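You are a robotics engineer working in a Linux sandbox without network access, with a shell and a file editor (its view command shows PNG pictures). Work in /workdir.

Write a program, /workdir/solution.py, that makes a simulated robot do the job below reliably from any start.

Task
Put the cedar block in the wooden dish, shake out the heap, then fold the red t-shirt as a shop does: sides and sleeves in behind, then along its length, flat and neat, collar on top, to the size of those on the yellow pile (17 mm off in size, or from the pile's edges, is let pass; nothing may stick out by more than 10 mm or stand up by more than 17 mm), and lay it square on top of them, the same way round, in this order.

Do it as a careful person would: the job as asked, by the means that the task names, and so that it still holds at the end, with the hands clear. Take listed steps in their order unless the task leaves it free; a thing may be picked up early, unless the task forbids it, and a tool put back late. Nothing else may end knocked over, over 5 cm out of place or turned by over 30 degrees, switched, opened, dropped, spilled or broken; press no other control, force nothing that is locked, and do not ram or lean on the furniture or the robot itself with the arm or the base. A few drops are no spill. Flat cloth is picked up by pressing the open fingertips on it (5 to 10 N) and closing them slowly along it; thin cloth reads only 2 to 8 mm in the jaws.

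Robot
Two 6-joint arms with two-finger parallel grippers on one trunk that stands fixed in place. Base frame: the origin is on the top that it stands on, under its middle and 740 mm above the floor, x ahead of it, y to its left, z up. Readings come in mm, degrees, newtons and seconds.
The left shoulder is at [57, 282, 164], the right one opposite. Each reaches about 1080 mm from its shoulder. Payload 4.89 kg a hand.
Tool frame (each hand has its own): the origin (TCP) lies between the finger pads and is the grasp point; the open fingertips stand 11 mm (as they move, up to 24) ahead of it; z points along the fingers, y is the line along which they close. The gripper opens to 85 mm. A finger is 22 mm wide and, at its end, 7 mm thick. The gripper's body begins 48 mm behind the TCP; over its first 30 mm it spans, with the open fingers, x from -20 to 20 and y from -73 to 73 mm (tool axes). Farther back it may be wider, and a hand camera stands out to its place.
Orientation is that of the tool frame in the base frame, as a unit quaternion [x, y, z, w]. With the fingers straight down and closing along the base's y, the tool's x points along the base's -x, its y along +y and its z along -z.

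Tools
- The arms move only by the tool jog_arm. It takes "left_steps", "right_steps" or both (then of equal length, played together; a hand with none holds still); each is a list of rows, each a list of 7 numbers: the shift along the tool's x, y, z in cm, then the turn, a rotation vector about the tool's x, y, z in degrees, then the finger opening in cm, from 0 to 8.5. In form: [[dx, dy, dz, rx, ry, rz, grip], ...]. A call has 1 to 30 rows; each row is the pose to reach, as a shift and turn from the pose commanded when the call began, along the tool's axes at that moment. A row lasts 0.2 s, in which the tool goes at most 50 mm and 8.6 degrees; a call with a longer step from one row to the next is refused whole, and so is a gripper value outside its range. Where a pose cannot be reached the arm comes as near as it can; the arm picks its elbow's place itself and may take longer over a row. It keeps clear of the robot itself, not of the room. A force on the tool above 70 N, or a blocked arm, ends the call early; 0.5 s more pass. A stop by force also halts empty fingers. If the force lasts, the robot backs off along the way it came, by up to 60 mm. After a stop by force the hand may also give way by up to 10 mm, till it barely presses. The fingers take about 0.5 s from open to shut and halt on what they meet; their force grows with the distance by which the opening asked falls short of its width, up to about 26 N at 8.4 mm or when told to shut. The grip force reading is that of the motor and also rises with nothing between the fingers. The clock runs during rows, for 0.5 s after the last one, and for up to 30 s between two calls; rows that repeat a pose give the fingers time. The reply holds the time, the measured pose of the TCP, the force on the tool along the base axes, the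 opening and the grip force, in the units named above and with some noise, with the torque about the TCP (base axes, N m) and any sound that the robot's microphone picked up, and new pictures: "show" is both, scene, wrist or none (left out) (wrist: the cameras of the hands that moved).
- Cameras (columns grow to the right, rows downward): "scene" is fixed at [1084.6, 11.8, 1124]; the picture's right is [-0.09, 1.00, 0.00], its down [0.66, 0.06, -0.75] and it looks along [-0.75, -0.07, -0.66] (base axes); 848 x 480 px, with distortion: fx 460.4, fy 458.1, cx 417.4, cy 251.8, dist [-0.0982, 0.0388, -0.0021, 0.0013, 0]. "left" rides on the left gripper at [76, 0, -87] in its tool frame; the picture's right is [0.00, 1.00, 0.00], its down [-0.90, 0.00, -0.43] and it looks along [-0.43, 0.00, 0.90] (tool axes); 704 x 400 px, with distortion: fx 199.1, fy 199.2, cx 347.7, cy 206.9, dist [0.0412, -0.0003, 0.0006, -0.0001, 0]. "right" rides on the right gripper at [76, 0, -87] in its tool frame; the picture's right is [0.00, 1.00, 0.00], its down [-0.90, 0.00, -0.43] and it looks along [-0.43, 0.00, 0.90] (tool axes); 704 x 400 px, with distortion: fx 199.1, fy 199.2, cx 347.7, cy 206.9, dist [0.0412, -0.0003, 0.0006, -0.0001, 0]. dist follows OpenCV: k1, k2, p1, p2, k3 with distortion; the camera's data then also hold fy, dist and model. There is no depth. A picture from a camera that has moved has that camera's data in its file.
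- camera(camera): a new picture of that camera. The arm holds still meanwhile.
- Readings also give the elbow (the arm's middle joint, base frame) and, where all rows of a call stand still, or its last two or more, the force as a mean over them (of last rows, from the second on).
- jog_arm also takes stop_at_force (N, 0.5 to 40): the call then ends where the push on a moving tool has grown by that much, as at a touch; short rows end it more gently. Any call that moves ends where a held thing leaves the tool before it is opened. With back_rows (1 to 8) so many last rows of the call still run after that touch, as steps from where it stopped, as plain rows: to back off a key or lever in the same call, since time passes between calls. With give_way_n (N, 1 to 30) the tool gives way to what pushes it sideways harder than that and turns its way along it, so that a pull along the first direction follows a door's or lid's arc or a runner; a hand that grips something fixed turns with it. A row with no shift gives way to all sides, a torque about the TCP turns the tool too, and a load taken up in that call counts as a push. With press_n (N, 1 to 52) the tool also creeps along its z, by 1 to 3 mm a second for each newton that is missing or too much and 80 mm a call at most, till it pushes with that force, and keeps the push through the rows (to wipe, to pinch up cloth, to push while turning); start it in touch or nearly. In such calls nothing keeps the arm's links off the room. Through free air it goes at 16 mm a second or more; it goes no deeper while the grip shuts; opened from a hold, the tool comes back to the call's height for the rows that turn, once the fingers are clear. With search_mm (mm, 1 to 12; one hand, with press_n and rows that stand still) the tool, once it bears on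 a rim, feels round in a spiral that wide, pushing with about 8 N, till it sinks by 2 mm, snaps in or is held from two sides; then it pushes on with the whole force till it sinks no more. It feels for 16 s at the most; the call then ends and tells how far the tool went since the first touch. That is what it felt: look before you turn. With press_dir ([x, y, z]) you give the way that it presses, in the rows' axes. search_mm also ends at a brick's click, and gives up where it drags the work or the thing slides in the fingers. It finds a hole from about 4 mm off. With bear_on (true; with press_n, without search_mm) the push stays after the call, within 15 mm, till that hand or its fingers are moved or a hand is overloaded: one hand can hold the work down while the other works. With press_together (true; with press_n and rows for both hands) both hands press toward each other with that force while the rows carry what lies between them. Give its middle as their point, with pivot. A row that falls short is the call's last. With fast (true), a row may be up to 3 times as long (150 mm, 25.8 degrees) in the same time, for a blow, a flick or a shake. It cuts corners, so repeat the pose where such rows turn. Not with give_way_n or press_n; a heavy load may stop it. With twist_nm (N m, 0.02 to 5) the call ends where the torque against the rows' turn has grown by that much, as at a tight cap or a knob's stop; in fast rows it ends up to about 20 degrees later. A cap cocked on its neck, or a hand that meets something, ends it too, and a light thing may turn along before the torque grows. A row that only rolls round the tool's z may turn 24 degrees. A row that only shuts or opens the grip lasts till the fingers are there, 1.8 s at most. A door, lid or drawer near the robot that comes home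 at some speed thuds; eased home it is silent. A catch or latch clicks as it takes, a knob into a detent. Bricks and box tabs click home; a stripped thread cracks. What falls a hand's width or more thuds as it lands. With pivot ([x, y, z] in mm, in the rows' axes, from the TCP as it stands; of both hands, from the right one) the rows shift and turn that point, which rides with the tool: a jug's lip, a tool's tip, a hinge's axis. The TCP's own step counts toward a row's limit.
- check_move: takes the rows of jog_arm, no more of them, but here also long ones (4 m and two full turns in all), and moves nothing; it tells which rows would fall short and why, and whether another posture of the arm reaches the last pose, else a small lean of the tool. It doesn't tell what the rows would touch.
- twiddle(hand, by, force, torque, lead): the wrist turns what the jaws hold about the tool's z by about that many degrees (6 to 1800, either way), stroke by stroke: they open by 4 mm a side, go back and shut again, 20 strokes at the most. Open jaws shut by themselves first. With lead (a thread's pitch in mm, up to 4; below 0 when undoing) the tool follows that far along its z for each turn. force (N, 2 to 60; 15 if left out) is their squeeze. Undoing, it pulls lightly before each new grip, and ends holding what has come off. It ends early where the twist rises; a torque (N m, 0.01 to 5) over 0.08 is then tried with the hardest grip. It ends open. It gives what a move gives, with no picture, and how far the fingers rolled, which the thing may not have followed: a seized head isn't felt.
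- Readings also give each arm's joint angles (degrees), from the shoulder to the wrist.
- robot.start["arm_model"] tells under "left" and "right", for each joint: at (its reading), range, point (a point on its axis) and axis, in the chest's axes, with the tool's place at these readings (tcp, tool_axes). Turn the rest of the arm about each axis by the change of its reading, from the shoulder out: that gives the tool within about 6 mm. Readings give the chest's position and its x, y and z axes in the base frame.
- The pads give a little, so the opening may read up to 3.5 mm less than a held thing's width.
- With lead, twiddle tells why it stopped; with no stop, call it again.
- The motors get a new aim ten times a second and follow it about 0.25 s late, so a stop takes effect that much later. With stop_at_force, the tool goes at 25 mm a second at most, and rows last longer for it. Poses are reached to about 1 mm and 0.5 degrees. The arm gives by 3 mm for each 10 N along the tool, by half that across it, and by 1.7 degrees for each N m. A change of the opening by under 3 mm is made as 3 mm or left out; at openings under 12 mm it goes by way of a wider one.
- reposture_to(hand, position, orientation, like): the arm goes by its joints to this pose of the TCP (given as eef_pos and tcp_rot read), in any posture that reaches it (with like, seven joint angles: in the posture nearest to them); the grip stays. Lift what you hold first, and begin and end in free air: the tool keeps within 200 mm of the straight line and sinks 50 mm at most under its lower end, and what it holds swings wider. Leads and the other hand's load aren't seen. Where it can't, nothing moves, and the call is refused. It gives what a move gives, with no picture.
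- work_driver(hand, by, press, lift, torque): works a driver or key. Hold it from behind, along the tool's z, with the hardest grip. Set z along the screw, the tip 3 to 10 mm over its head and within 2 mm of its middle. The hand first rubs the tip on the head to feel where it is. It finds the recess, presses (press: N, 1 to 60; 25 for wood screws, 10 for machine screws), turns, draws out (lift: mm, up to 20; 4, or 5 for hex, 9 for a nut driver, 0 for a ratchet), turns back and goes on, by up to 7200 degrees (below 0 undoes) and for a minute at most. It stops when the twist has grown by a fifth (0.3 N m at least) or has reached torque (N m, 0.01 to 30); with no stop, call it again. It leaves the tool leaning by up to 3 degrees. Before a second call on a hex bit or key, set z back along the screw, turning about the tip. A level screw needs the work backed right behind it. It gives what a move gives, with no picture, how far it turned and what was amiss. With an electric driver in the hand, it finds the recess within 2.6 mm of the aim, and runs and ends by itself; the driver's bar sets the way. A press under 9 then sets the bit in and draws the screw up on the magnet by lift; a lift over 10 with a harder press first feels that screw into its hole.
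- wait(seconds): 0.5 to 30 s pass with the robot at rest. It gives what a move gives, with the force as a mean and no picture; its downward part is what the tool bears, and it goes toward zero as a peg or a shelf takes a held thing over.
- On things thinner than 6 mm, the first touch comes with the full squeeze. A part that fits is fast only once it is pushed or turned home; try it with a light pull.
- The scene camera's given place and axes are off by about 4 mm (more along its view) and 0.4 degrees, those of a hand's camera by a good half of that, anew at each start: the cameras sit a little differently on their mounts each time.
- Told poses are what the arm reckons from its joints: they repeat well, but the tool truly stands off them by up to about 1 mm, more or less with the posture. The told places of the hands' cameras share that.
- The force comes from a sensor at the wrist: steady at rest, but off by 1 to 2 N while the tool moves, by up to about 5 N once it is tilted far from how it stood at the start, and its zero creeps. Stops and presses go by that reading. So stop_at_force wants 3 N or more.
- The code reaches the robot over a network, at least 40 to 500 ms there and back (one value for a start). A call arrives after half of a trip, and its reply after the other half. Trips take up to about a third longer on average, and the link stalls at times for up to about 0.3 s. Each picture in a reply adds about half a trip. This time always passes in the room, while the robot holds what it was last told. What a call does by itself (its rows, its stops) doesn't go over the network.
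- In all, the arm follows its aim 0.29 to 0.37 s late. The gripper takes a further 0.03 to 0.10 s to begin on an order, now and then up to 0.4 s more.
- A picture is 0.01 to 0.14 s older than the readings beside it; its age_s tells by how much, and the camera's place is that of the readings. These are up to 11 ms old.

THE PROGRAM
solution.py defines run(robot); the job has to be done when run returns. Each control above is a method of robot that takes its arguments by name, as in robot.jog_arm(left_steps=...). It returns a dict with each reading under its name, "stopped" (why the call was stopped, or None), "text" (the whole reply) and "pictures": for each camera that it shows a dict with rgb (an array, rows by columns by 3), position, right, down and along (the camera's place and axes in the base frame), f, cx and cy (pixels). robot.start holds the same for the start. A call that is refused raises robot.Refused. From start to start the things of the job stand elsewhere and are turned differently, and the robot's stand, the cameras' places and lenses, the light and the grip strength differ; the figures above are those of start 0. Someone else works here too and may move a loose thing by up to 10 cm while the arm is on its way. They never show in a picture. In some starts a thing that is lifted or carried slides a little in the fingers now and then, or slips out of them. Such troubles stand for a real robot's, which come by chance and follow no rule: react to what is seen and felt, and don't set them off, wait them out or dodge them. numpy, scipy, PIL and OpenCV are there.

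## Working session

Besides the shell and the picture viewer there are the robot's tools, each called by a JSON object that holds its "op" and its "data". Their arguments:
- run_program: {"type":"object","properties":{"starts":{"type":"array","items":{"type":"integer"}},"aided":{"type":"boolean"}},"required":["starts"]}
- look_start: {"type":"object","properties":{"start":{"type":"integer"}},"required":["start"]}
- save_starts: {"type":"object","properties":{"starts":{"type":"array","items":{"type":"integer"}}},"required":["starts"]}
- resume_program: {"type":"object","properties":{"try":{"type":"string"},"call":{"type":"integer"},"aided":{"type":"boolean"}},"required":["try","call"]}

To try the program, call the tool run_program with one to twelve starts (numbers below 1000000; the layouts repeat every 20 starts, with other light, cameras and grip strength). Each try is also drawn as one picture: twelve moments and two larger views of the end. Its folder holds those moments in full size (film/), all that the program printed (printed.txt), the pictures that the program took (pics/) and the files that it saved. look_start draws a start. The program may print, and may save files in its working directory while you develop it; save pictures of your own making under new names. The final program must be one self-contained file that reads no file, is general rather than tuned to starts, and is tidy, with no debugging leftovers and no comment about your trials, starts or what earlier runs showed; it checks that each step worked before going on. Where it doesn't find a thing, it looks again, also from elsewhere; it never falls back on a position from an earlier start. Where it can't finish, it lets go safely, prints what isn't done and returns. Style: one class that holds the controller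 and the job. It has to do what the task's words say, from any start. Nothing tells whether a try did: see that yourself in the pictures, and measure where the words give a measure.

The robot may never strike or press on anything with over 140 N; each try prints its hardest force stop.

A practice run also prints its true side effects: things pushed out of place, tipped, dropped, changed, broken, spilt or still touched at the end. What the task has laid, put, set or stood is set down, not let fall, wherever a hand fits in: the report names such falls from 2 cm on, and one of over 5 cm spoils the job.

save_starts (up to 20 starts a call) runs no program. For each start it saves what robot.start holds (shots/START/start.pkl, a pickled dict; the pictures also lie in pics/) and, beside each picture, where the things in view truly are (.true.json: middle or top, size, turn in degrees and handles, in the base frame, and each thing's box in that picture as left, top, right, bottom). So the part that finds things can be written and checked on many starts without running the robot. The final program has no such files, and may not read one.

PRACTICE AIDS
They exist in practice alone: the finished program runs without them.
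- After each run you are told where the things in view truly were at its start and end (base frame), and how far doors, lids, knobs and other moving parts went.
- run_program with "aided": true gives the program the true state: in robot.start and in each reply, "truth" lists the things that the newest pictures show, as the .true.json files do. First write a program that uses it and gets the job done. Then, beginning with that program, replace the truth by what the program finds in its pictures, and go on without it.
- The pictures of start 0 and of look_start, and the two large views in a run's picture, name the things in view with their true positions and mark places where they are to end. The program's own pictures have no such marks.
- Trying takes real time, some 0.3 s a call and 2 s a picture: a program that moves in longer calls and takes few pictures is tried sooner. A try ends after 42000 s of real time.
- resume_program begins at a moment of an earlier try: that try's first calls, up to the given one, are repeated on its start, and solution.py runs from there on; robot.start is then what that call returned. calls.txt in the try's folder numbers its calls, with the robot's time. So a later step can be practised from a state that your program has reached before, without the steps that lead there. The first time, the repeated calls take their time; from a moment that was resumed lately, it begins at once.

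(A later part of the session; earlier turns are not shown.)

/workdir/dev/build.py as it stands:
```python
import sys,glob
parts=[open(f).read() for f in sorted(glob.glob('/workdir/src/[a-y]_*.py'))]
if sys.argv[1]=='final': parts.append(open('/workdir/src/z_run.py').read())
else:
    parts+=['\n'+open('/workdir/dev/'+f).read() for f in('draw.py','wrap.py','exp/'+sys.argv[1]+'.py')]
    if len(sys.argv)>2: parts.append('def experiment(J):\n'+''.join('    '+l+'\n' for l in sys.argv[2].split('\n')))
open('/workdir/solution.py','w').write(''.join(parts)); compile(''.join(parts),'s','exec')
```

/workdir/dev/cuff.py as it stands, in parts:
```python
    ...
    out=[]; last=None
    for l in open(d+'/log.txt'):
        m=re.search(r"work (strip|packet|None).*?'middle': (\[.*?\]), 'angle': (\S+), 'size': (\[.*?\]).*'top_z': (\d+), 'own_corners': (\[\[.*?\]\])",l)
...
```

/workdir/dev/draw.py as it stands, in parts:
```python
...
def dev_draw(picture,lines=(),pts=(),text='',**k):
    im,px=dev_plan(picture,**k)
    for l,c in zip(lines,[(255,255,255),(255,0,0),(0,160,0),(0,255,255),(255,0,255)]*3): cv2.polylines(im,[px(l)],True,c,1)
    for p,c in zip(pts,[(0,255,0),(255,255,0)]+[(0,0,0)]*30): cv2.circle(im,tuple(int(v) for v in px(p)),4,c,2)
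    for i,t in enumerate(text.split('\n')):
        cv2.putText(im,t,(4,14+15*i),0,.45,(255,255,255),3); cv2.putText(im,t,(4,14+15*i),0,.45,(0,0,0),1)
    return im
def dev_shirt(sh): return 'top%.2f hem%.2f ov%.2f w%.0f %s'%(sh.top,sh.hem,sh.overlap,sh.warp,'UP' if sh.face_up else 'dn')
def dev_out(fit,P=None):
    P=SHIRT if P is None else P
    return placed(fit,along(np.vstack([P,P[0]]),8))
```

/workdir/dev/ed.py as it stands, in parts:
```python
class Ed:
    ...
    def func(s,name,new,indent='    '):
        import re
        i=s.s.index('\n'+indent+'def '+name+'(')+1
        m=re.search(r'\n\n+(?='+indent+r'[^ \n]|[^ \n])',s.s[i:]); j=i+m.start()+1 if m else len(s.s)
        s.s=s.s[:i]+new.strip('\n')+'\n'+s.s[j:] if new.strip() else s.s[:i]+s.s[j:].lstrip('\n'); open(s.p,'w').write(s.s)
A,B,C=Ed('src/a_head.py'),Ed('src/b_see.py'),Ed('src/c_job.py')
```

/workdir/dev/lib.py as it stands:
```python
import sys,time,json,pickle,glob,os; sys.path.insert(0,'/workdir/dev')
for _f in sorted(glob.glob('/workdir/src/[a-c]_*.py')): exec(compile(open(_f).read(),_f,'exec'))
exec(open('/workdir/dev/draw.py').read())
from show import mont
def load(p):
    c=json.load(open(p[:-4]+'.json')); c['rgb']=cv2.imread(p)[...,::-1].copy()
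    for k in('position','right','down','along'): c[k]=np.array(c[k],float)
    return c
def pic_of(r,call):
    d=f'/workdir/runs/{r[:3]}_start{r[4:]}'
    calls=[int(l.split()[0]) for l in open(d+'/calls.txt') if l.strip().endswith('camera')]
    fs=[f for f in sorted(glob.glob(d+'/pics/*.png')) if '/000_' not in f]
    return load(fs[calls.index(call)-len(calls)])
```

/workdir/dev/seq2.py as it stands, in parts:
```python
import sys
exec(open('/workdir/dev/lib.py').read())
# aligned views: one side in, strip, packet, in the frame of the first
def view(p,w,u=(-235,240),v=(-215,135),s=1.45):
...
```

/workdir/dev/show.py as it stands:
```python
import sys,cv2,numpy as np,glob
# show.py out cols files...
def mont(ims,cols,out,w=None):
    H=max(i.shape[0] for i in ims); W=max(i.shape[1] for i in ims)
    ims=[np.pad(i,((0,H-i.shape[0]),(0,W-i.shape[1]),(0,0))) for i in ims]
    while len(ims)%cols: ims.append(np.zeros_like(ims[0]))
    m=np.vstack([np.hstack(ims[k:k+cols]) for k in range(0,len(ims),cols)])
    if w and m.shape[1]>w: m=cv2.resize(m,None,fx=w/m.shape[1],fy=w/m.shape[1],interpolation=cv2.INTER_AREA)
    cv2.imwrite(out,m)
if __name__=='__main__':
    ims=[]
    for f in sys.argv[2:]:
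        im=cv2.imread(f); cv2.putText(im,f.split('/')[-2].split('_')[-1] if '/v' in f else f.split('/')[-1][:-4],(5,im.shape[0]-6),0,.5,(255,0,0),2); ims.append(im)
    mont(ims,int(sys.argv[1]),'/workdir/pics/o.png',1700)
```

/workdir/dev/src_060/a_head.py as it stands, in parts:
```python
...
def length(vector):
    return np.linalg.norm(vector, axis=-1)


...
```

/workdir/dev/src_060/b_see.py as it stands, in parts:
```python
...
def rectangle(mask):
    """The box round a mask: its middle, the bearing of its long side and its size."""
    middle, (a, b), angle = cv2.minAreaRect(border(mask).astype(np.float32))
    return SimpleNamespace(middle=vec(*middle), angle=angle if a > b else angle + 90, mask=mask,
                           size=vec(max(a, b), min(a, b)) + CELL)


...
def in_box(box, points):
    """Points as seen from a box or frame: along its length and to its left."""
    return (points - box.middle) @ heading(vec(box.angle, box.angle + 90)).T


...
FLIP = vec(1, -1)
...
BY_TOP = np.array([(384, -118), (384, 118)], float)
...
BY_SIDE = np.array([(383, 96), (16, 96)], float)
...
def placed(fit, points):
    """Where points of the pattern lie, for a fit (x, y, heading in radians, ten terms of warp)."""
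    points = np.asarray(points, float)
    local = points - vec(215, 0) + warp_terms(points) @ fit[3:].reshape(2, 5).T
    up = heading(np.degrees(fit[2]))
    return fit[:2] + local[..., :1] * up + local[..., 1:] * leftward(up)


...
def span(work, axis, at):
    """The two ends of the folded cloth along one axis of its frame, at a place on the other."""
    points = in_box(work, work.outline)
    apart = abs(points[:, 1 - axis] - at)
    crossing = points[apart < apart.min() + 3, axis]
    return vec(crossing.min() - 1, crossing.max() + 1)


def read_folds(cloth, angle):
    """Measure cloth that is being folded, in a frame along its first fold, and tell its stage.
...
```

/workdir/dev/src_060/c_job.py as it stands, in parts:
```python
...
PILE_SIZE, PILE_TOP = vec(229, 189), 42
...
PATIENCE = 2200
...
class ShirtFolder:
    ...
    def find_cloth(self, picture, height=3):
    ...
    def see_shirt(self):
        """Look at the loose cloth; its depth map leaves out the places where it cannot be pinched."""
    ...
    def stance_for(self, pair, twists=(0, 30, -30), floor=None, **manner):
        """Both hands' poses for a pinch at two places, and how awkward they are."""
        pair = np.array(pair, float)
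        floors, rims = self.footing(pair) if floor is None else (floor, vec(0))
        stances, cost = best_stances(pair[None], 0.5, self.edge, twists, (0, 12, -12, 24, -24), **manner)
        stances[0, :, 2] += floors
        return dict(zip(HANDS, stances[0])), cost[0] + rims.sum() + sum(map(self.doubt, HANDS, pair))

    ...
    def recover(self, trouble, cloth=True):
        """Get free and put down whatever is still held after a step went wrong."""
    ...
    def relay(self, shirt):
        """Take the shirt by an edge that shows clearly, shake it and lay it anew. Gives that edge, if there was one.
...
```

View /workdir/pics/o.png

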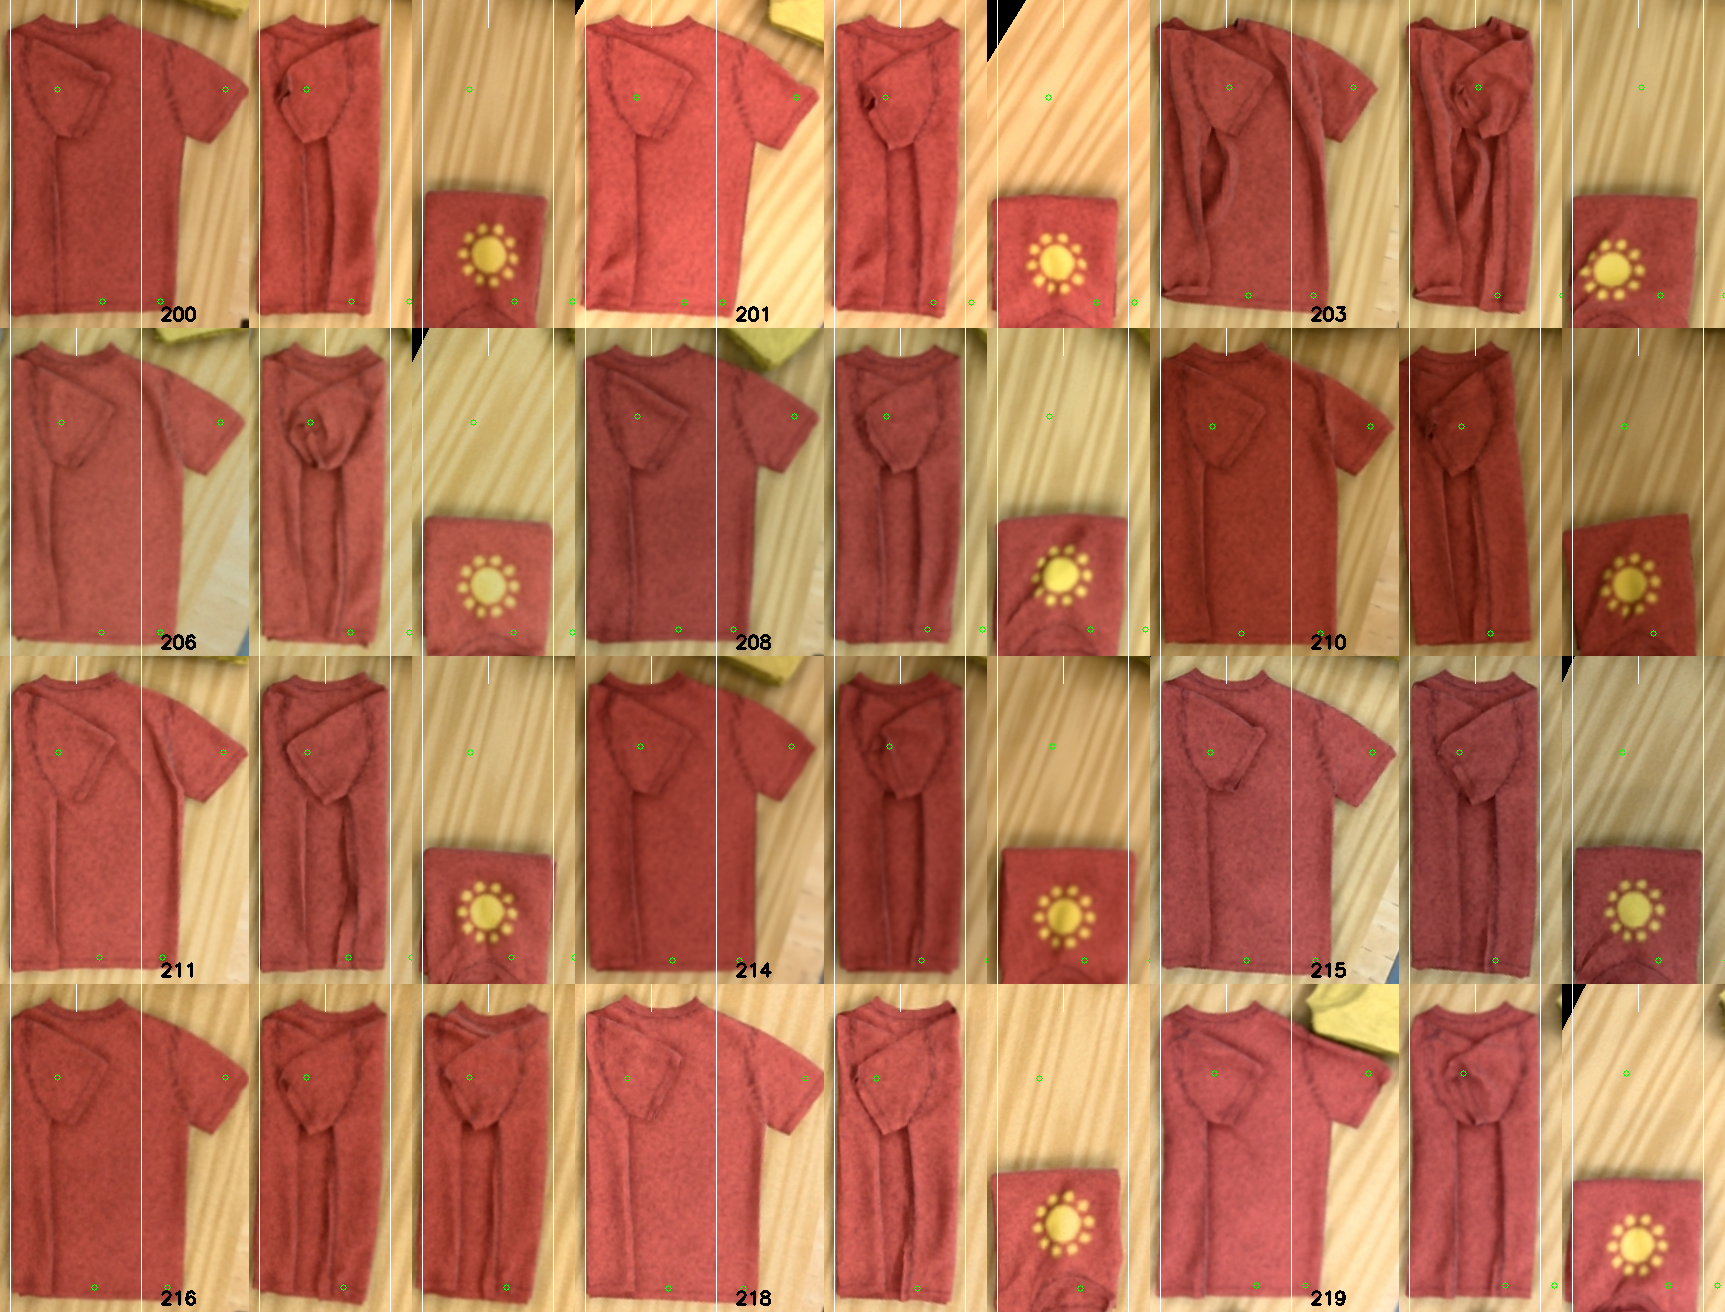

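```bash
cd /workdir; for f in runs/04[2-9]*/log.txt runs/05*/log.txt; do grep -H ' relief ' $f | sed -E "s/runs\///; s/\/log.txt//; s/'own_corners.*'neck'/neck/; s/\{'lies_open': [^,]*,//" ; done | cut -c1-130; cat dev/exp/all.py dev/exp/twice.py dev/alldry.sh; cat dev/ed.py
```

```text
042_start141:110   320  3457 relief [52, 62, 70, 72, 72]  'top_z': 75, neck: [323, 135, 48]}
042_start143:102   290  3274 relief [54, 60, 64, 66, 104]  'top_z': 72, neck: [364, 256, 44]}
042_start145:102   294  3169 relief [54, 60, 64, 66, 110]  'top_z': 69, neck: [375, 229, 43]}
042_start147:150   493  5191 relief [58, 64, 70, 74, 110]  'top_z': 76, neck: [387, 171, 43]}
042_start149:102   278  3055 relief [52, 58, 68, 70, 72]  'top_z': 77, neck: [339, 248, 43]}
042_start153:146   406  4276 relief [56, 60, 72, 76, 76]  'top_z': 79, neck: [346, 184, 43]}
042_start155:121   332  3737 relief [52, 60, 66, 68, 68]  'top_z': 73, neck: [230, 209, 43]}
042_start159:130   403  4015 relief [54, 58, 68, 70, 70]  'top_z': 74, neck: [292, 101, 43]}
043_start154:133   412  4452 relief [52, 56, 60, 64, 66]  'top_z': 72, neck: [213, 303, 43]}
043_start160:123   362  3681 relief [56, 62, 70, 72, 110]  'top_z': 75, neck: [371, 292, 46]}
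043_start160:228   719  6354 relief [52, 60, 70, 72, 110]  'top_z': 77, neck: [371, 297, 43]}
043_start162:108   322  3287 relief [50, 56, 64, 68, 108]  'top_z': 75, neck: [352, 245, 43]}
043_start162:208   641  5782 relief [48, 58, 66, 76, 110]  'top_z': 77, neck: [344, 225, 43]}
043_start164:122   369  3956 relief [56, 62, 68, 68, 110]  'top_z': 73, neck: [316, 213, 43]}
043_start164:214   676  6341 relief [52, 60, 68, 70, 110]  'top_z': 72, neck: [318, 208, 43]}
043_start168:147   430  4414 relief [56, 64, 70, 74, 94]  'top_z': 73, neck: [367, 300, 43]}
043_start170:218   767  7221 relief [52, 60, 66, 68, 104]  'top_z': 75, neck: [206, 288, 43]}
043_start173:121   326  3416 relief [48, 56, 64, 68, 70]  'top_z': 75, neck: [340, 176, 43]}
043_start176:203   610  5599 relief [50, 60, 70, 72, 90]  'top_z': 73, neck: [313, 304, 43]}
043_start178:159   480  4990 relief [54, 60, 66, 68, 72]  'top_z': 72, neck: [328, 258, 44]}
class Stop(Exception): pass
DEV.rounds=0; LIMIT=SimpleNamespace(rounds=2,sim=600)
def _round(J):
    DEV.rounds+=1
    if DEV.rounds>LIMIT.rounds: raise Stop('restart')
def _time(J):
    if J.reply['time_s']>LIMIT.sim: raise Stop('time')
hook('fold_and_stack',before=_round); hook('see_shirt',before=_time)
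def experiment(J): J.run()
class Stop(Exception): pass
def _time(J):
    if J.reply['time_s']>640: raise Stop('time')
hook('see_shirt',before=_time)
def experiment(J):
    J.run()
    if J.reply['time_s']<400:
        note('AGAIN'); J.do_shirt(); J.travel(PARKED)
cd /workdir; python3 dev/build.py all; (timeout 560 python3 dev/dry.py "range(0,20,2)" ${1:-0} > /tmp/d0.txt 2>&1 &  timeout 560 python3 dev/dry.py "range(1,20,2)" ${1:-0} > /tmp/d1.txt 2>&1; wait); cat /tmp/d0.txt /tmp/d1.txt | tr -d "'," | paste - - | sed 's/move.*firs//' | cut -c1-200
class Ed:
    def __init__(s,p): s.p='/workdir/'+p; s.s=open(s.p).read()
    def __call__(s,a,b):
        assert s.s.count(a)==1,(s.s.count(a),a)
        s.s=s.s.replace(a,b); open(s.p,'w').write(s.s)
    def func(s,name,new,indent='    '):
        import re
        i=s.s.index('\n'+indent+'def '+name+'(')+1
        m=re.search(r'\n\n+(?='+indent+r'[^ \n]|[^ \n])',s.s[i:]); j=i+m.start()+1 if m else len(s.s)
        s.s=s.s[:i]+new.strip('\n')+'\n'+s.s[j:] if new.strip() else s.s[:i]+s.s[j:].lstrip('\n'); open(s.p,'w').write(s.s)
A,B,C=Ed('src/a_head.py'),Ed('src/b_see.py'),Ed('src/c_job.py')
```

```bash
cd /workdir; cat > dev/side1.py <<'EOF'
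import sys
exec(open('/workdir/dev/lib.py').read())
# all 'one side in' pictures: collar offset and widths, with the picture of the flat shirt before
out=[]
for d in sys.argv[2:]:
    fs=sorted(glob.glob(d+'/pics/*_right.json'),key=lambda f:int(os.path.basename(f).split('_')[0]))
    Z=[json.load(open(f))['position'][2] for f in fs]
    S=ShirtFolder.__new__(ShirtFolder); S.edge=650
    for i in range(5,len(fs)):
        if not(Z[i-1]>540 and 460<Z[i]<520): continue
        p0,p=load(fs[i-1][:-5]+'.png'),load(fs[i][:-5]+'.png')
        c=S.find_cloth(p,7); c0=S.find_cloth(p0)
        if c is None or c0 is None: continue
        a=rectangle(c.mask).angle
        ws=[read_folds(c,a+t) for t in (0,180,15,195,-15,165)]; ws=[w for w in ws if w.stage=='one side in']
        if not ws: print(d[5:],i,'none',dev_shirt(c0),flush=True); out.append((fs[i-1],fs[i],None)); continue
        w=ws[0]; q=in_box(w,w.outline); fold=w.size[1]/2
        V=np.arange(-90,91,2.); top=np.array([span(w,0,fold-96+v)[1] for v in V])
        N=np.array([(390,136),(405,94),(416,64),(434,51),(420,25),(418,0)]); sh=np.arange(-40,41)
        e=[np.std(top-np.interp(-abs(V-s),-N[:,1],N[:,0])) for s in sh]; s=sh[np.argmin(e)]
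        print(d[5:],i,'collar %d (%.1f) cuff %.0f width %.0f len %.0f area %.0f'%(s,min(e),fold-q[:,1].min(),w.size[1],w.size[0],c.mask.sum()*4/100),dev_shirt(c0),flush=True)
        out.append((fs[i-1],fs[i],s))
pickle.dump(out,open(sys.argv[1],'wb'))
EOF
(timeout 570 python3 dev/side1.py /tmp/s1a.pkl runs/043_start* runs/042_start* > /tmp/s1a.txt 2>&1 & timeout 570 python3 dev/side1.py /tmp/s1b.pkl runs/044_start* runs/060_start* > /tmp/s1b.txt 2>&1; wait); cat /tmp/s1a.txt /tmp/s1b.txt
```

```text
043_start154 17 collar 9 (2.3) cuff 333 width 244 len 435 area 1072 top0.94 hem0.98 ov0.94 w12 UP
043_start160 15 collar 14 (4.6) cuff 327 width 249 len 444 area 1097 top0.70 hem0.97 ov0.94 w15 UP
043_start160 26 collar 12 (4.3) cuff 327 width 246 len 447 area 1096 top0.74 hem0.98 ov0.95 w13 UP
043_start162 12 collar 10 (4.0) cuff 326 width 235 len 436 area 1041 top0.74 hem0.98 ov0.92 w11 UP
043_start162 23 collar 11 (2.1) cuff 320 width 238 len 435 area 1027 top0.95 hem0.96 ov0.95 w11 UP
043_start164 15 collar 15 (4.6) cuff 322 width 242 len 440 area 1079 top0.66 hem0.95 ov0.92 w13 UP
043_start164 25 collar 14 (3.8) cuff 325 width 235 len 438 area 1049 top0.88 hem0.97 ov0.94 w12 UP
043_start166 20 collar 13 (3.0) cuff 333 width 243 len 441 area 1089 top0.83 hem0.98 ov0.93 w16 UP
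043_start168 16 collar 24 (3.1) cuff 317 width 236 len 440 area 1052 top0.89 hem0.96 ov0.95 w8 UP
043_start170 24 collar 21 (2.7) cuff 325 width 239 len 437 area 1043 top0.74 hem0.95 ov0.91 w16 UP
043_start171 27 collar 21 (5.2) cuff 316 width 244 len 431 area 1038 top0.75 hem0.96 ov0.94 w15 UP
043_start173 14 collar 8 (4.1) cuff 331 width 234 len 436 area 1052 top0.90 hem0.98 ov0.95 w13 UP
043_start173 26 none top0.74 hem0.98 ov0.94 w12 UP
043_start176 24 collar 28 (3.4) cuff 302 width 217 len 433 area 962 top0.76 hem0.98 ov0.96 w10 UP
043_start177 13 collar 16 (3.2) cuff 329 width 238 len 441 area 1065 top0.83 hem0.96 ov0.89 w8 UP
043_start177 26 none top0.61 hem0.91 ov0.91 w15 UP
043_start178 19 collar 15 (4.4) cuff 328 width 233 len 432 area 1039 top0.95 hem0.92 ov0.95 w12 UP
042_start140 19 collar 4 (3.8) cuff 343 width 251 len 445 area 1137 top0.89 hem0.98 ov0.95 w19 UP
042_start141 13 collar 6 (4.0) cuff 339 width 239 len 447 area 1102 top0.90 hem0.95 ov0.97 w13 UP
042_start143 13 collar 15 (3.5) cuff 327 width 231 len 442 area 1048 top0.86 hem0.98 ov0.92 w13 UP
042_start145 13 collar 7 (4.9) cuff 334 width 239 len 439 area 1085 top0.72 hem0.98 ov0.95 w16 UP
042_start146 23 collar 11 (3.0) cuff 320 width 243 len 438 area 1071 top0.81 hem0.97 ov0.92 w17 UP
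042_start147 16 collar 6 (4.2) cuff 319 width 251 len 439 area 1102 top0.66 hem0.97 ov0.95 w16 UP
042_start149 13 collar 13 (5.1) cuff 331 width 238 len 439 area 1073 top0.91 hem0.98 ov0.95 w13 UP
042_start150 21 collar 14 (4.1) cuff 322 width 239 len 436 area 1027 top0.73 hem0.92 ov0.93 w15 UP
042_start153 18 collar 10 (2.3) cuff 331 width 244 len 434 area 1074 top0.87 hem0.99 ov0.96 w13 UP
042_start155 14 collar 12 (3.8) cuff 330 width 245 len 437 area 1089 top0.84 hem0.93 ov0.93 w15 UP
042_start159 15 collar 15 (3.3) cuff 316 width 246 len 433 area 1050 top0.77 hem0.95 ov0.93 w12 UP
044_start181 13 collar 5 (4.7) cuff 332 width 233 len 439 area 1043 top0.67 hem0.96 ov0.95 w13 UP
044_start182 14 collar 10 (3.1) cuff 330 width 246 len 440 area 1098 top0.82 hem0.98 ov0.93 w13 UP
044_start183 15 collar 1 (2.7) cuff 344 width 255 len 440 area 1123 top0.88 hem0.98 ov0.95 w10 UP
044_start184 23 collar 0 (4.5) cuff 337 width 254 len 440 area 1131 top0.73 hem0.97 ov0.95 w16 UP
044_start185 22 collar -1 (3.7) cuff 336 width 254 len 438 area 1129 top0.81 hem0.99 ov0.97 w14 UP
044_start187 14 collar 8 (2.4) cuff 337 width 254 len 446 area 1136 top0.83 hem0.99 ov0.95 w14 UP
044_start189 13 collar 14 (2.1) cuff 330 width 233 len 436 area 1035 top0.90 hem0.95 ov0.92 w9 UP
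044_start192 13 collar 14 (3.7) cuff 326 width 237 len 439 area 1068 top0.79 hem0.98 ov0.92 w13 UP
044_start193 17 collar 8 (3.3) cuff 337 width 244 len 440 area 1106 top0.92 hem0.96 ov0.96 w14 UP
044_start197 15 collar 0 (3.7) cuff 337 width 252 len 443 area 1132 top0.77 hem0.98 ov0.95 w16 UP
044_start199 13 collar 8 (2.1) cuff 338 width 242 len 438 area 1077 top0.91 hem0.97 ov0.95 w12 UP
060_start200 20 collar 1 (3.1) cuff 343 width 245 len 438 area 1114 top0.87 hem0.98 ov0.91 w10 UP
060_start201 13 collar 0 (5.0) cuff 338 width 238 len 441 area 1070 top0.72 hem0.96 ov0.94 w13 UP
060_start203 14 collar -4 (4.1) cuff 344 width 248 len 442 area 1126 top0.69 hem0.98 ov0.94 w14 UP
060_start203 27 collar -2 (4.5) cuff 343 width 255 len 445 area 1140 top0.76 hem0.98 ov0.93 w17 UP
060_start203 40 collar 20 (7.0) cuff 311 width 244 len 431 area 1034 top0.69 hem0.96 ov0.91 w18 UP
060_start206 23 collar 2 (4.1) cuff 337 width 249 len 440 area 1103 top0.71 hem0.96 ov0.93 w15 UP
060_start208 13 collar 2 (5.1) cuff 336 width 245 len 434 area 1092 top0.76 hem0.96 ov0.95 w10 UP
060_start210 23 collar -2 (2.0) cuff 336 width 257 len 440 area 1130 top0.60 hem0.99 ov0.94 w19 UP
060_start211 14 collar -1 (3.0) cuff 341 width 250 len 435 area 1099 top0.91 hem0.99 ov0.95 w12 UP
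060_start214 20 collar 9 (4.6) cuff 331 width 248 len 437 area 1098 top0.83 hem0.90 ov0.93 w16 UP
060_start215 17 collar 0 (4.0) cuff 339 width 250 len 446 area 1116 top0.80 hem0.97 ov0.96 w14 UP
060_start216 15 none top0.74 hem0.98 ov0.93 w14 UP
060_start216 40 collar 2 (5.4) cuff 334 width 238 len 441 area 1069 top0.73 hem0.97 ov0.92 w13 UP
060_start216 50 collar 26 (5.9) cuff 307 width 246 len 430 area 1035 top0.65 hem0.97 ov0.92 w15 UP
060_start216 61 collar -9 (4.8) cuff 343 width 257 len 441 area 1143 top0.64 hem0.98 ov0.94 w14 UP
060_start218 14 collar 0 (2.3) cuff 343 width 255 len 440 area 1139 top0.89 hem0.99 ov0.93 w12 UP
060_start218 35 collar -10 (4.4) cuff 351 width 256 len 449 area 1158 top0.60 hem0.96 ov0.93 w15 UP
060_start219 13 collar 7 (3.9) cuff 334 width 240 len 431 area 1056 top0.71 hem0.99 ov0.94 w13 UP
```

```bash
cd /workdir; cat > dev/looks.py <<'EOF'
import sys
exec(open('/workdir/dev/lib.py').read())
d=sys.argv[1]; a,b=int(sys.argv[2]),int(sys.argv[3])
fs=sorted(glob.glob(d+'/pics/*_right.json'),key=lambda f:int(os.path.basename(f).split('_')[0]))
S=ShirtFolder.__new__(ShirtFolder); S.edge=650; ims=[]
for i in range(a,min(b,len(fs))):
    p=load(fs[i][:-5]+'.png'); c=S.find_cloth(p)
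    if c is None: continue
    ims.append(dev_draw(p,[dev_out(c.fit)] if p['position'][2]>540 else [],text='%d %s\n%s'%(i,'FLAT' if c.flat else '',dev_shirt(c)),box=(-20,660,-520,280),s=2.8))
mont(ims,6,'/workdir/pics/o.png',1750)
EOF
python3 dev/looks.py runs/060_start216 7 43
```

```text
(no output)
```

View /workdir/pics/o.png

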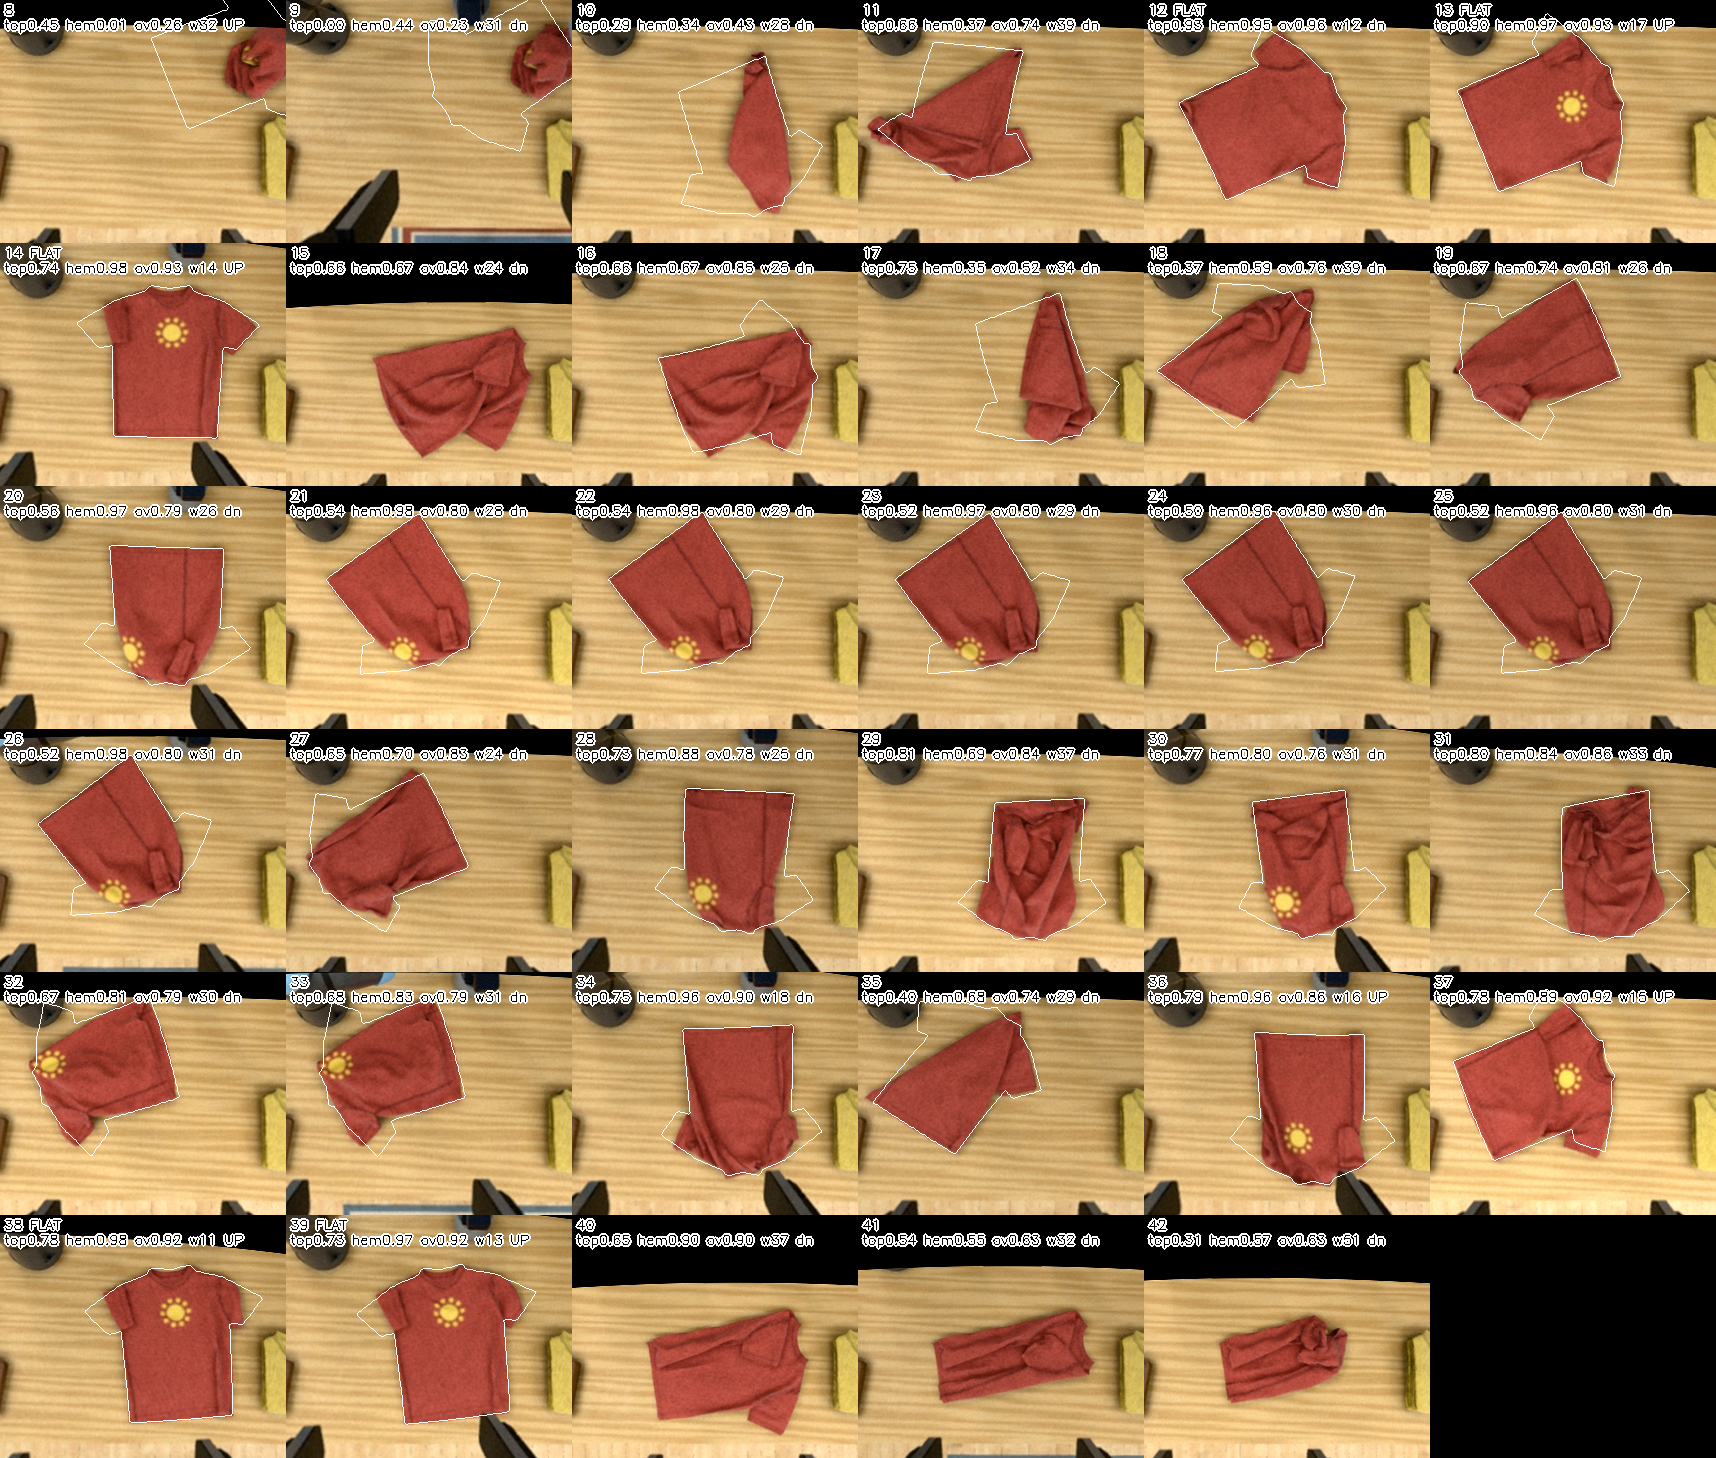

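```bash
cd /workdir; cat > dev/looks.py <<'EOF'
import sys
exec(open('/workdir/dev/lib.py').read())
ims=[]
for arg in sys.argv[1:]:
    r,a,b=arg.split(':'); d=f'/workdir/runs/{r[:3]}_start{r[4:]}'; a,b=int(a),int(b)
    fs=sorted(glob.glob(d+'/pics/*_right.json'),key=lambda f:int(os.path.basename(f).split('_')[0]))
    S=ShirtFolder.__new__(ShirtFolder); S.edge=650
    for i in range(a,min(b,len(fs))):
        p=load(fs[i][:-5]+'.png')
        if p['position'][2]<540: continue
        c=S.find_cloth(p)
        if c is None or not c.whole: continue
        ims.append(dev_draw(p,[dev_out(c.fit)],text='%s %d %s\n%s'%(r[4:],i,'FLAT' if c.flat else '',dev_shirt(c).replace('0.','').replace('hem','h').replace('top','t')),box=(-20,640,-500,220),s=3.7))
mont(ims,9,'/workdir/pics/o.png',1760)
EOF
python3 dev/looks.py 060_206:8:40 060_210:8:40 060_214:8:40 060_218:18:40
```

```text
(no output)
```

View /workdir/pics/o.png

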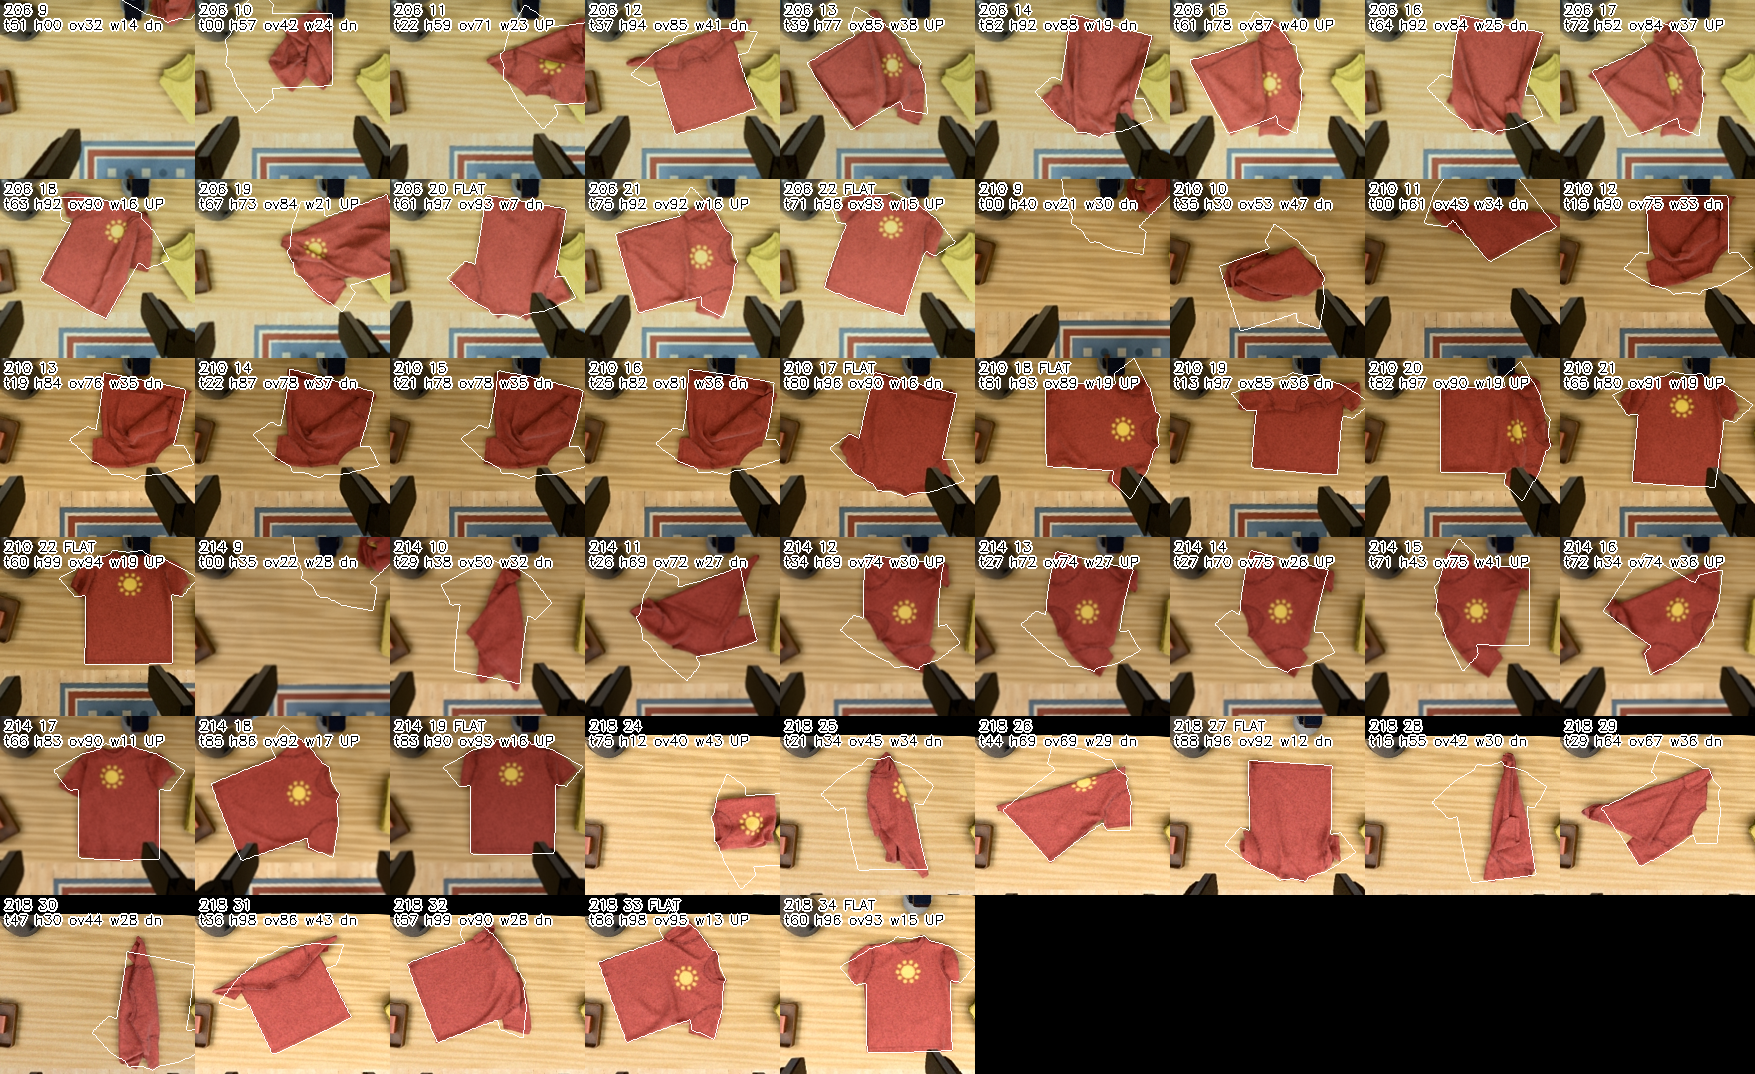

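```bash
cd /workdir; python3 - <<'EOF'
exec(open('/workdir/dev/ed.py').read())
C("PATIENCE = 2200","PATIENCE = 2700")
C("[(-74, 5, 136, -3), (-36, 2, 112, -2), (-7, 1, 74, -1.5), (1, 1, 62, -1.5), (0, 1, 54, -1.5)]",
  "[(-74, 3, 136, -2.5), (-36, 1, 112, -1.5), (-7, 0, 74, -1), (1, 0, 62, -1), (0, 0, 54, -1)]")
C("pair.mean(0) - (8, 0))","pair.mean(0) - (7, 0))")
C('''        """Pick the heap up by one of its tips, shake it and draw it out over the top."""''',
  '''        """Pick the cloth up by a tip that was not held last, shake it and draw it out over the top."""''')
C('''        liking = liking + length(corners - (self.edge - 250, -140)) / 15 - length(corners - shirt.middle) / 10
''','''        liking = liking + length(corners - (self.edge - 250, -140)) / 15 - length(corners - shirt.middle) / 10
        liking += 100 * sum(length(corners - end) < 120 for end in self.ends)
''')
C("    def relay(self, shirt):","    def relay(self, shirt, repeated):")
C('''and one by its hem to both.
''','''and one by its hem to both.
        If the last lay already repeated the one before it, its corners are not taken a third time.
''')
C("150 * (not face_up) + 300 * again","150 * (not face_up) + again * (1000 if repeated else 300)")
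C.func('shake_out','''
    def shake_out(self):
        """Work the cloth until it lies flat and face up; gives the stance for its first fold."""
        self.ends, lays = [], []
        for count in range(20):
            try:
                shirt = self.see_shirt()
                if (lays and lays[-1] is BY_TOP or count > 11) and shirt.face_up and shirt.flat:
                    stance, cost = self.stance_for(placed(shirt.fit, BY_SIDE * FLIP + ((0, 0), (0, 9))), (0, 20, -20))
                    if cost < 900:
                        return stance
                self.setbacks += count > 5
                repeated = len(lays) > 1 and lays[-1] is lays[-2]
                held = self.relay(shirt, repeated) if len(lays) < 8 else None
                lays = [] if held is None else lays + [held]
                if held is None:
                    (self.open_up if self.ends and not repeated else self.draw_out)(shirt)
            except RuntimeError as trouble:
                self.recover(trouble)
        raise RuntimeError("the shirt does not come to lie flat")
''')
C('''            try:
                steps[work.stage](work)
            except RuntimeError as trouble:
                self.recover(trouble)
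''','''            pinches = len(self.tried)
            try:
                steps[work.stage](work)
            except RuntimeError as trouble:
                if len(self.tried) == pinches:
                    raise
                self.recover(trouble)
''')
C("> np.median(heights) + leeway:","> min(np.median(heights), PILE_TOP + FOLDED_HEIGHT) + leeway:")
C("FOLDED_LENGTH = 245","FOLDED_LENGTH, FOLDED_HEIGHT = 245, 19")
C('''        for leeway in (13, 14, 15, 15, 16):
''','''        for leeway in (13, 14, 15, 15, 16, 16, 16):
            if self.reply["time_s"] > PATIENCE:
                break
''')
B("295 < widths.max() < 355","314 < widths.max() < 355")
EOF
diff -r dev/src_060 src | grep -c '^[<>]'; cat dev/exp/flat.py; grep -n camera runs/060_start214/calls.txt | sed -n 10,20p; sh dev/alldry.sh 3 | grep -v '\[\] \[ done'; python3 dev/build.py final
```

```text
40
class Stop(Exception): pass
def _time(J):
    if J.reply['time_s']>470: raise Stop('time')
hook('see_shirt',before=_time)
def stereo(J,name,hand,w,floor,h,half):
    mid=w.middle if floor else from_box(w,(80,0))
    pics=[J.look(hand,mid+s,h) for s in((-70,-55),(-70,55),(-10,0))]
    places=from_box(w,np.stack(np.meshgrid(np.arange(-half,half,1.5),np.arange(-105,105,1.5)),-1)); H=floor+np.arange(0,44,2); ag=[]
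    for z in H:
        im=np.array([project(p,places,z)[0].mean(-1) for p in pics]); g=ndimage.gaussian_filter(im,(0,.7,.7))-ndimage.gaussian_filter(im,(0,3,3)); g/=np.sqrt(ndimage.gaussian_filter(g**2,(0,3,3)))+1e-3; ag.append(ndimage.gaussian_filter(g.mean(0)**2,5))
    Z=ndimage.median_filter(H[np.argmax(ag,0)],5)
    col=cv2.applyColorMap(np.clip((Z-floor-6*(floor>0))/30*255,0,255).astype(np.uint8),cv2.COLORMAP_JET)
    tex=np.clip(np.exp(project(pics[2],places,floor+14)[0])-6,0,255)[...,::-1].astype(np.uint8)
    z=DEV.truth['red t-shirt']['top_z']; t=cv2.resize(np.vstack([tex,col]),None,fx=1.4,fy=1.4); cv2.putText(t,'%s z%d'%(name,z),(2,12),0,.45,(0,0,0),1); cv2.imwrite('s%03d_%s.png'%(DEV.calls,name),t)
    note('STEREO',name,z,_r(np.percentile(Z[within(w,places)>22],[10,50,90,97])))
def taps(J,hand,w,uv,z,turn,opening,up=38):
    yaw=wrap(2*(w.angle+turn)+(60 if hand=='left' else -60))/2-(30 if hand=='left' else -30)
    spots=[pose(p,z,yaw,opening) for p in from_box(w,uv)]
    J.travel({**ASIDE,hand:changed(spots[0],up)})
    J.move({hand:[changed(s,r) for s in spots for r in(up,8,0,0,up)][:-1]}); f=J.reply[hand+'_ft_force']; J.move({hand:[changed(spots[-1],up)]}); note('tapforce',_r(np.array(f)))
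def _strip(J,w):
    if getattr(DEV,'sdone',0): return
    DEV.sdone=1; stereo(J,'strip','right',w,0,210,228)
    if int(J.pile.middle[1]//13)%2:
        with suppress(RuntimeError):
            taps(J,'right',w,[(u,span(w,1,u)[0]+13) for u in range(-170,171,68)]+[(u,span(w,1,u)[1]-13) for u in range(170,-171,-68)],2,90,27)
            stereo(J,'strip_pat','right',w,0,210,228)
        vars(w).update(vars(J.see_work()))
hook('collar_down',before=_strip)
def experiment(J):
    J.survey(); J.clear_pile(); J.see_pile()
    pat=J.pat; J.pat=lambda w:None
    for k in range(3):
        try: J.fold_and_stack(); break
        except RuntimeError as e: J.recover(e)
    w=J.work; S=lambda n:stereo(J,n,'left',w,42,190,126)
    S('raw'); pat(w); S('pat')
    taps(J,'left',w,[(u,span(w,1,u)[0]+15) for u in(-60,-9,42,76)]+[(u,span(w,1,u)[1]-15) for u in(76,42,-9,-60)],47,90,27,42); S('edges')
    taps(J,'left',w,[(span(w,0,v)[1]-17,v) for v in(-60,-26,26,60)],47,0,27,42); S('end')
    taps(J,'left',w,[(u,v) for u in(-45,-22,0,22) for v in(-38,-55)],48,0,27,42); S('bump'); J.see_work()
    a=pose(from_box(w,(-12,-25)),58,wrap(w.angle)-90,50); d=heading(w.angle-90)
    J.travel({'left':changed(a,35)}); J.move({'left':[changed(a,8),a,changed(a,0,4*d),changed(a,0,8*d),changed(a,0,8*d),changed(a,35,8*d)]}); S('nudge'); J.see_work()
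24:24 39.4 s camera
26:26 41.7 s camera
35:35 76.3 s camera
46:46 120.9 s camera
56:56 166.8 s camera
65:65 207.1 s camera
74:74 247.4 s camera
83:83 288.1 s camera
95:95 335.1 s camera
105:105 376.2 s camera
116:116 424.3 s camera
4 ok 324 9	    [oh0U HnU SnU TnU] [take draw open rela rela rela rela firs seco coll stac] [[212 -225 114] [294 -155 96]] [-6.2] [ setback: the arms have no room for a move  done]
12 ok 303 11	    [oh0d Hnd SfU TnU] [take draw open rela rela rela rela firs seco coll stac] [[153 -62 90] [282 -143 102]] [-12.5] [ setback: the arms have no room for a move  done]
14 ok 255 6	    [ot180d TfU] [take draw open rela firs seco coll stac] [[118 -50 84] [212 -109 108]] [-0.2] [ done]
5 ok 287 7	    [oh270U HnU TnU] [take draw open rela rela firs seco coll stac tow stac] [[153 -62 90] [282 -143 102]] [-4.1] [ done]
```

```bash
cd /workdir; cat > /tmp/w.py <<'EOF'
exec(open('/workdir/dev/lib.py').read())
S=ShirtFolder.__new__(ShirtFolder); S.edge=650
for f0,f,s in pickle.load(open('/tmp/s1b.pkl','rb')):
    c=S.find_cloth(load(f[:-5]+'.png'),7); a=rectangle(c.mask).angle
    r=[]
    for t in (0,180,15,195,-15,165):
        w=read_folds(c,a+t); A=in_box(w,w.outline)[:,0]; st=np.linspace(A.min()+35,A.max()-35,24); R,L=np.array([span(w,1,u) for u in st]).T
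        r.append((np.ptp(L),(L-R).max(),w.stage))
    print(f[5:17],s,[round(x) if isinstance(x,float) else x for x in min(r,key=lambda x:x[0])])
EOF
python3 /tmp/w.py
```

```text
044_start181 5 [7, 333, 'one side in']
044_start182 10 [5, 329, 'one side in']
044_start183 1 [4, 344, 'one side in']
044_start184 0 [7, 338, 'one side in']
044_start185 -1 [5, 336, 'one side in']
044_start187 8 [6, 337, 'one side in']
044_start189 14 [6, 330, 'one side in']
044_start192 14 [13, 327, 'one side in']
044_start193 8 [8, 337, 'one side in']
044_start197 0 [3, 337, 'one side in']
044_start199 8 [8, 340, 'one side in']
060_start200 1 [10, 343, 'one side in']
060_start201 0 [8, 337, 'one side in']
060_start203 -4 [10, 346, 'one side in']
060_start203 -2 [4, 342, 'one side in']
060_start203 20 [11, 314, None]
060_start206 2 [3, 339, 'one side in']
060_start208 2 [6, 334, 'one side in']
060_start210 -2 [5, 334, 'one side in']
060_start211 -1 [3, 341, 'one side in']
060_start214 9 [5, 332, 'one side in']
060_start215 0 [3, 337, 'one side in']
060_start216 None [6, 319, None]
060_start216 2 [8, 335, 'one side in']
060_start216 26 [20, 310, None]
060_start216 -9 [4, 343, 'one side in']
060_start218 0 [4, 344, 'one side in']
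060_start218 -10 [5, 350, 'one side in']
060_start219 7 [10, 334, 'one side in']
```

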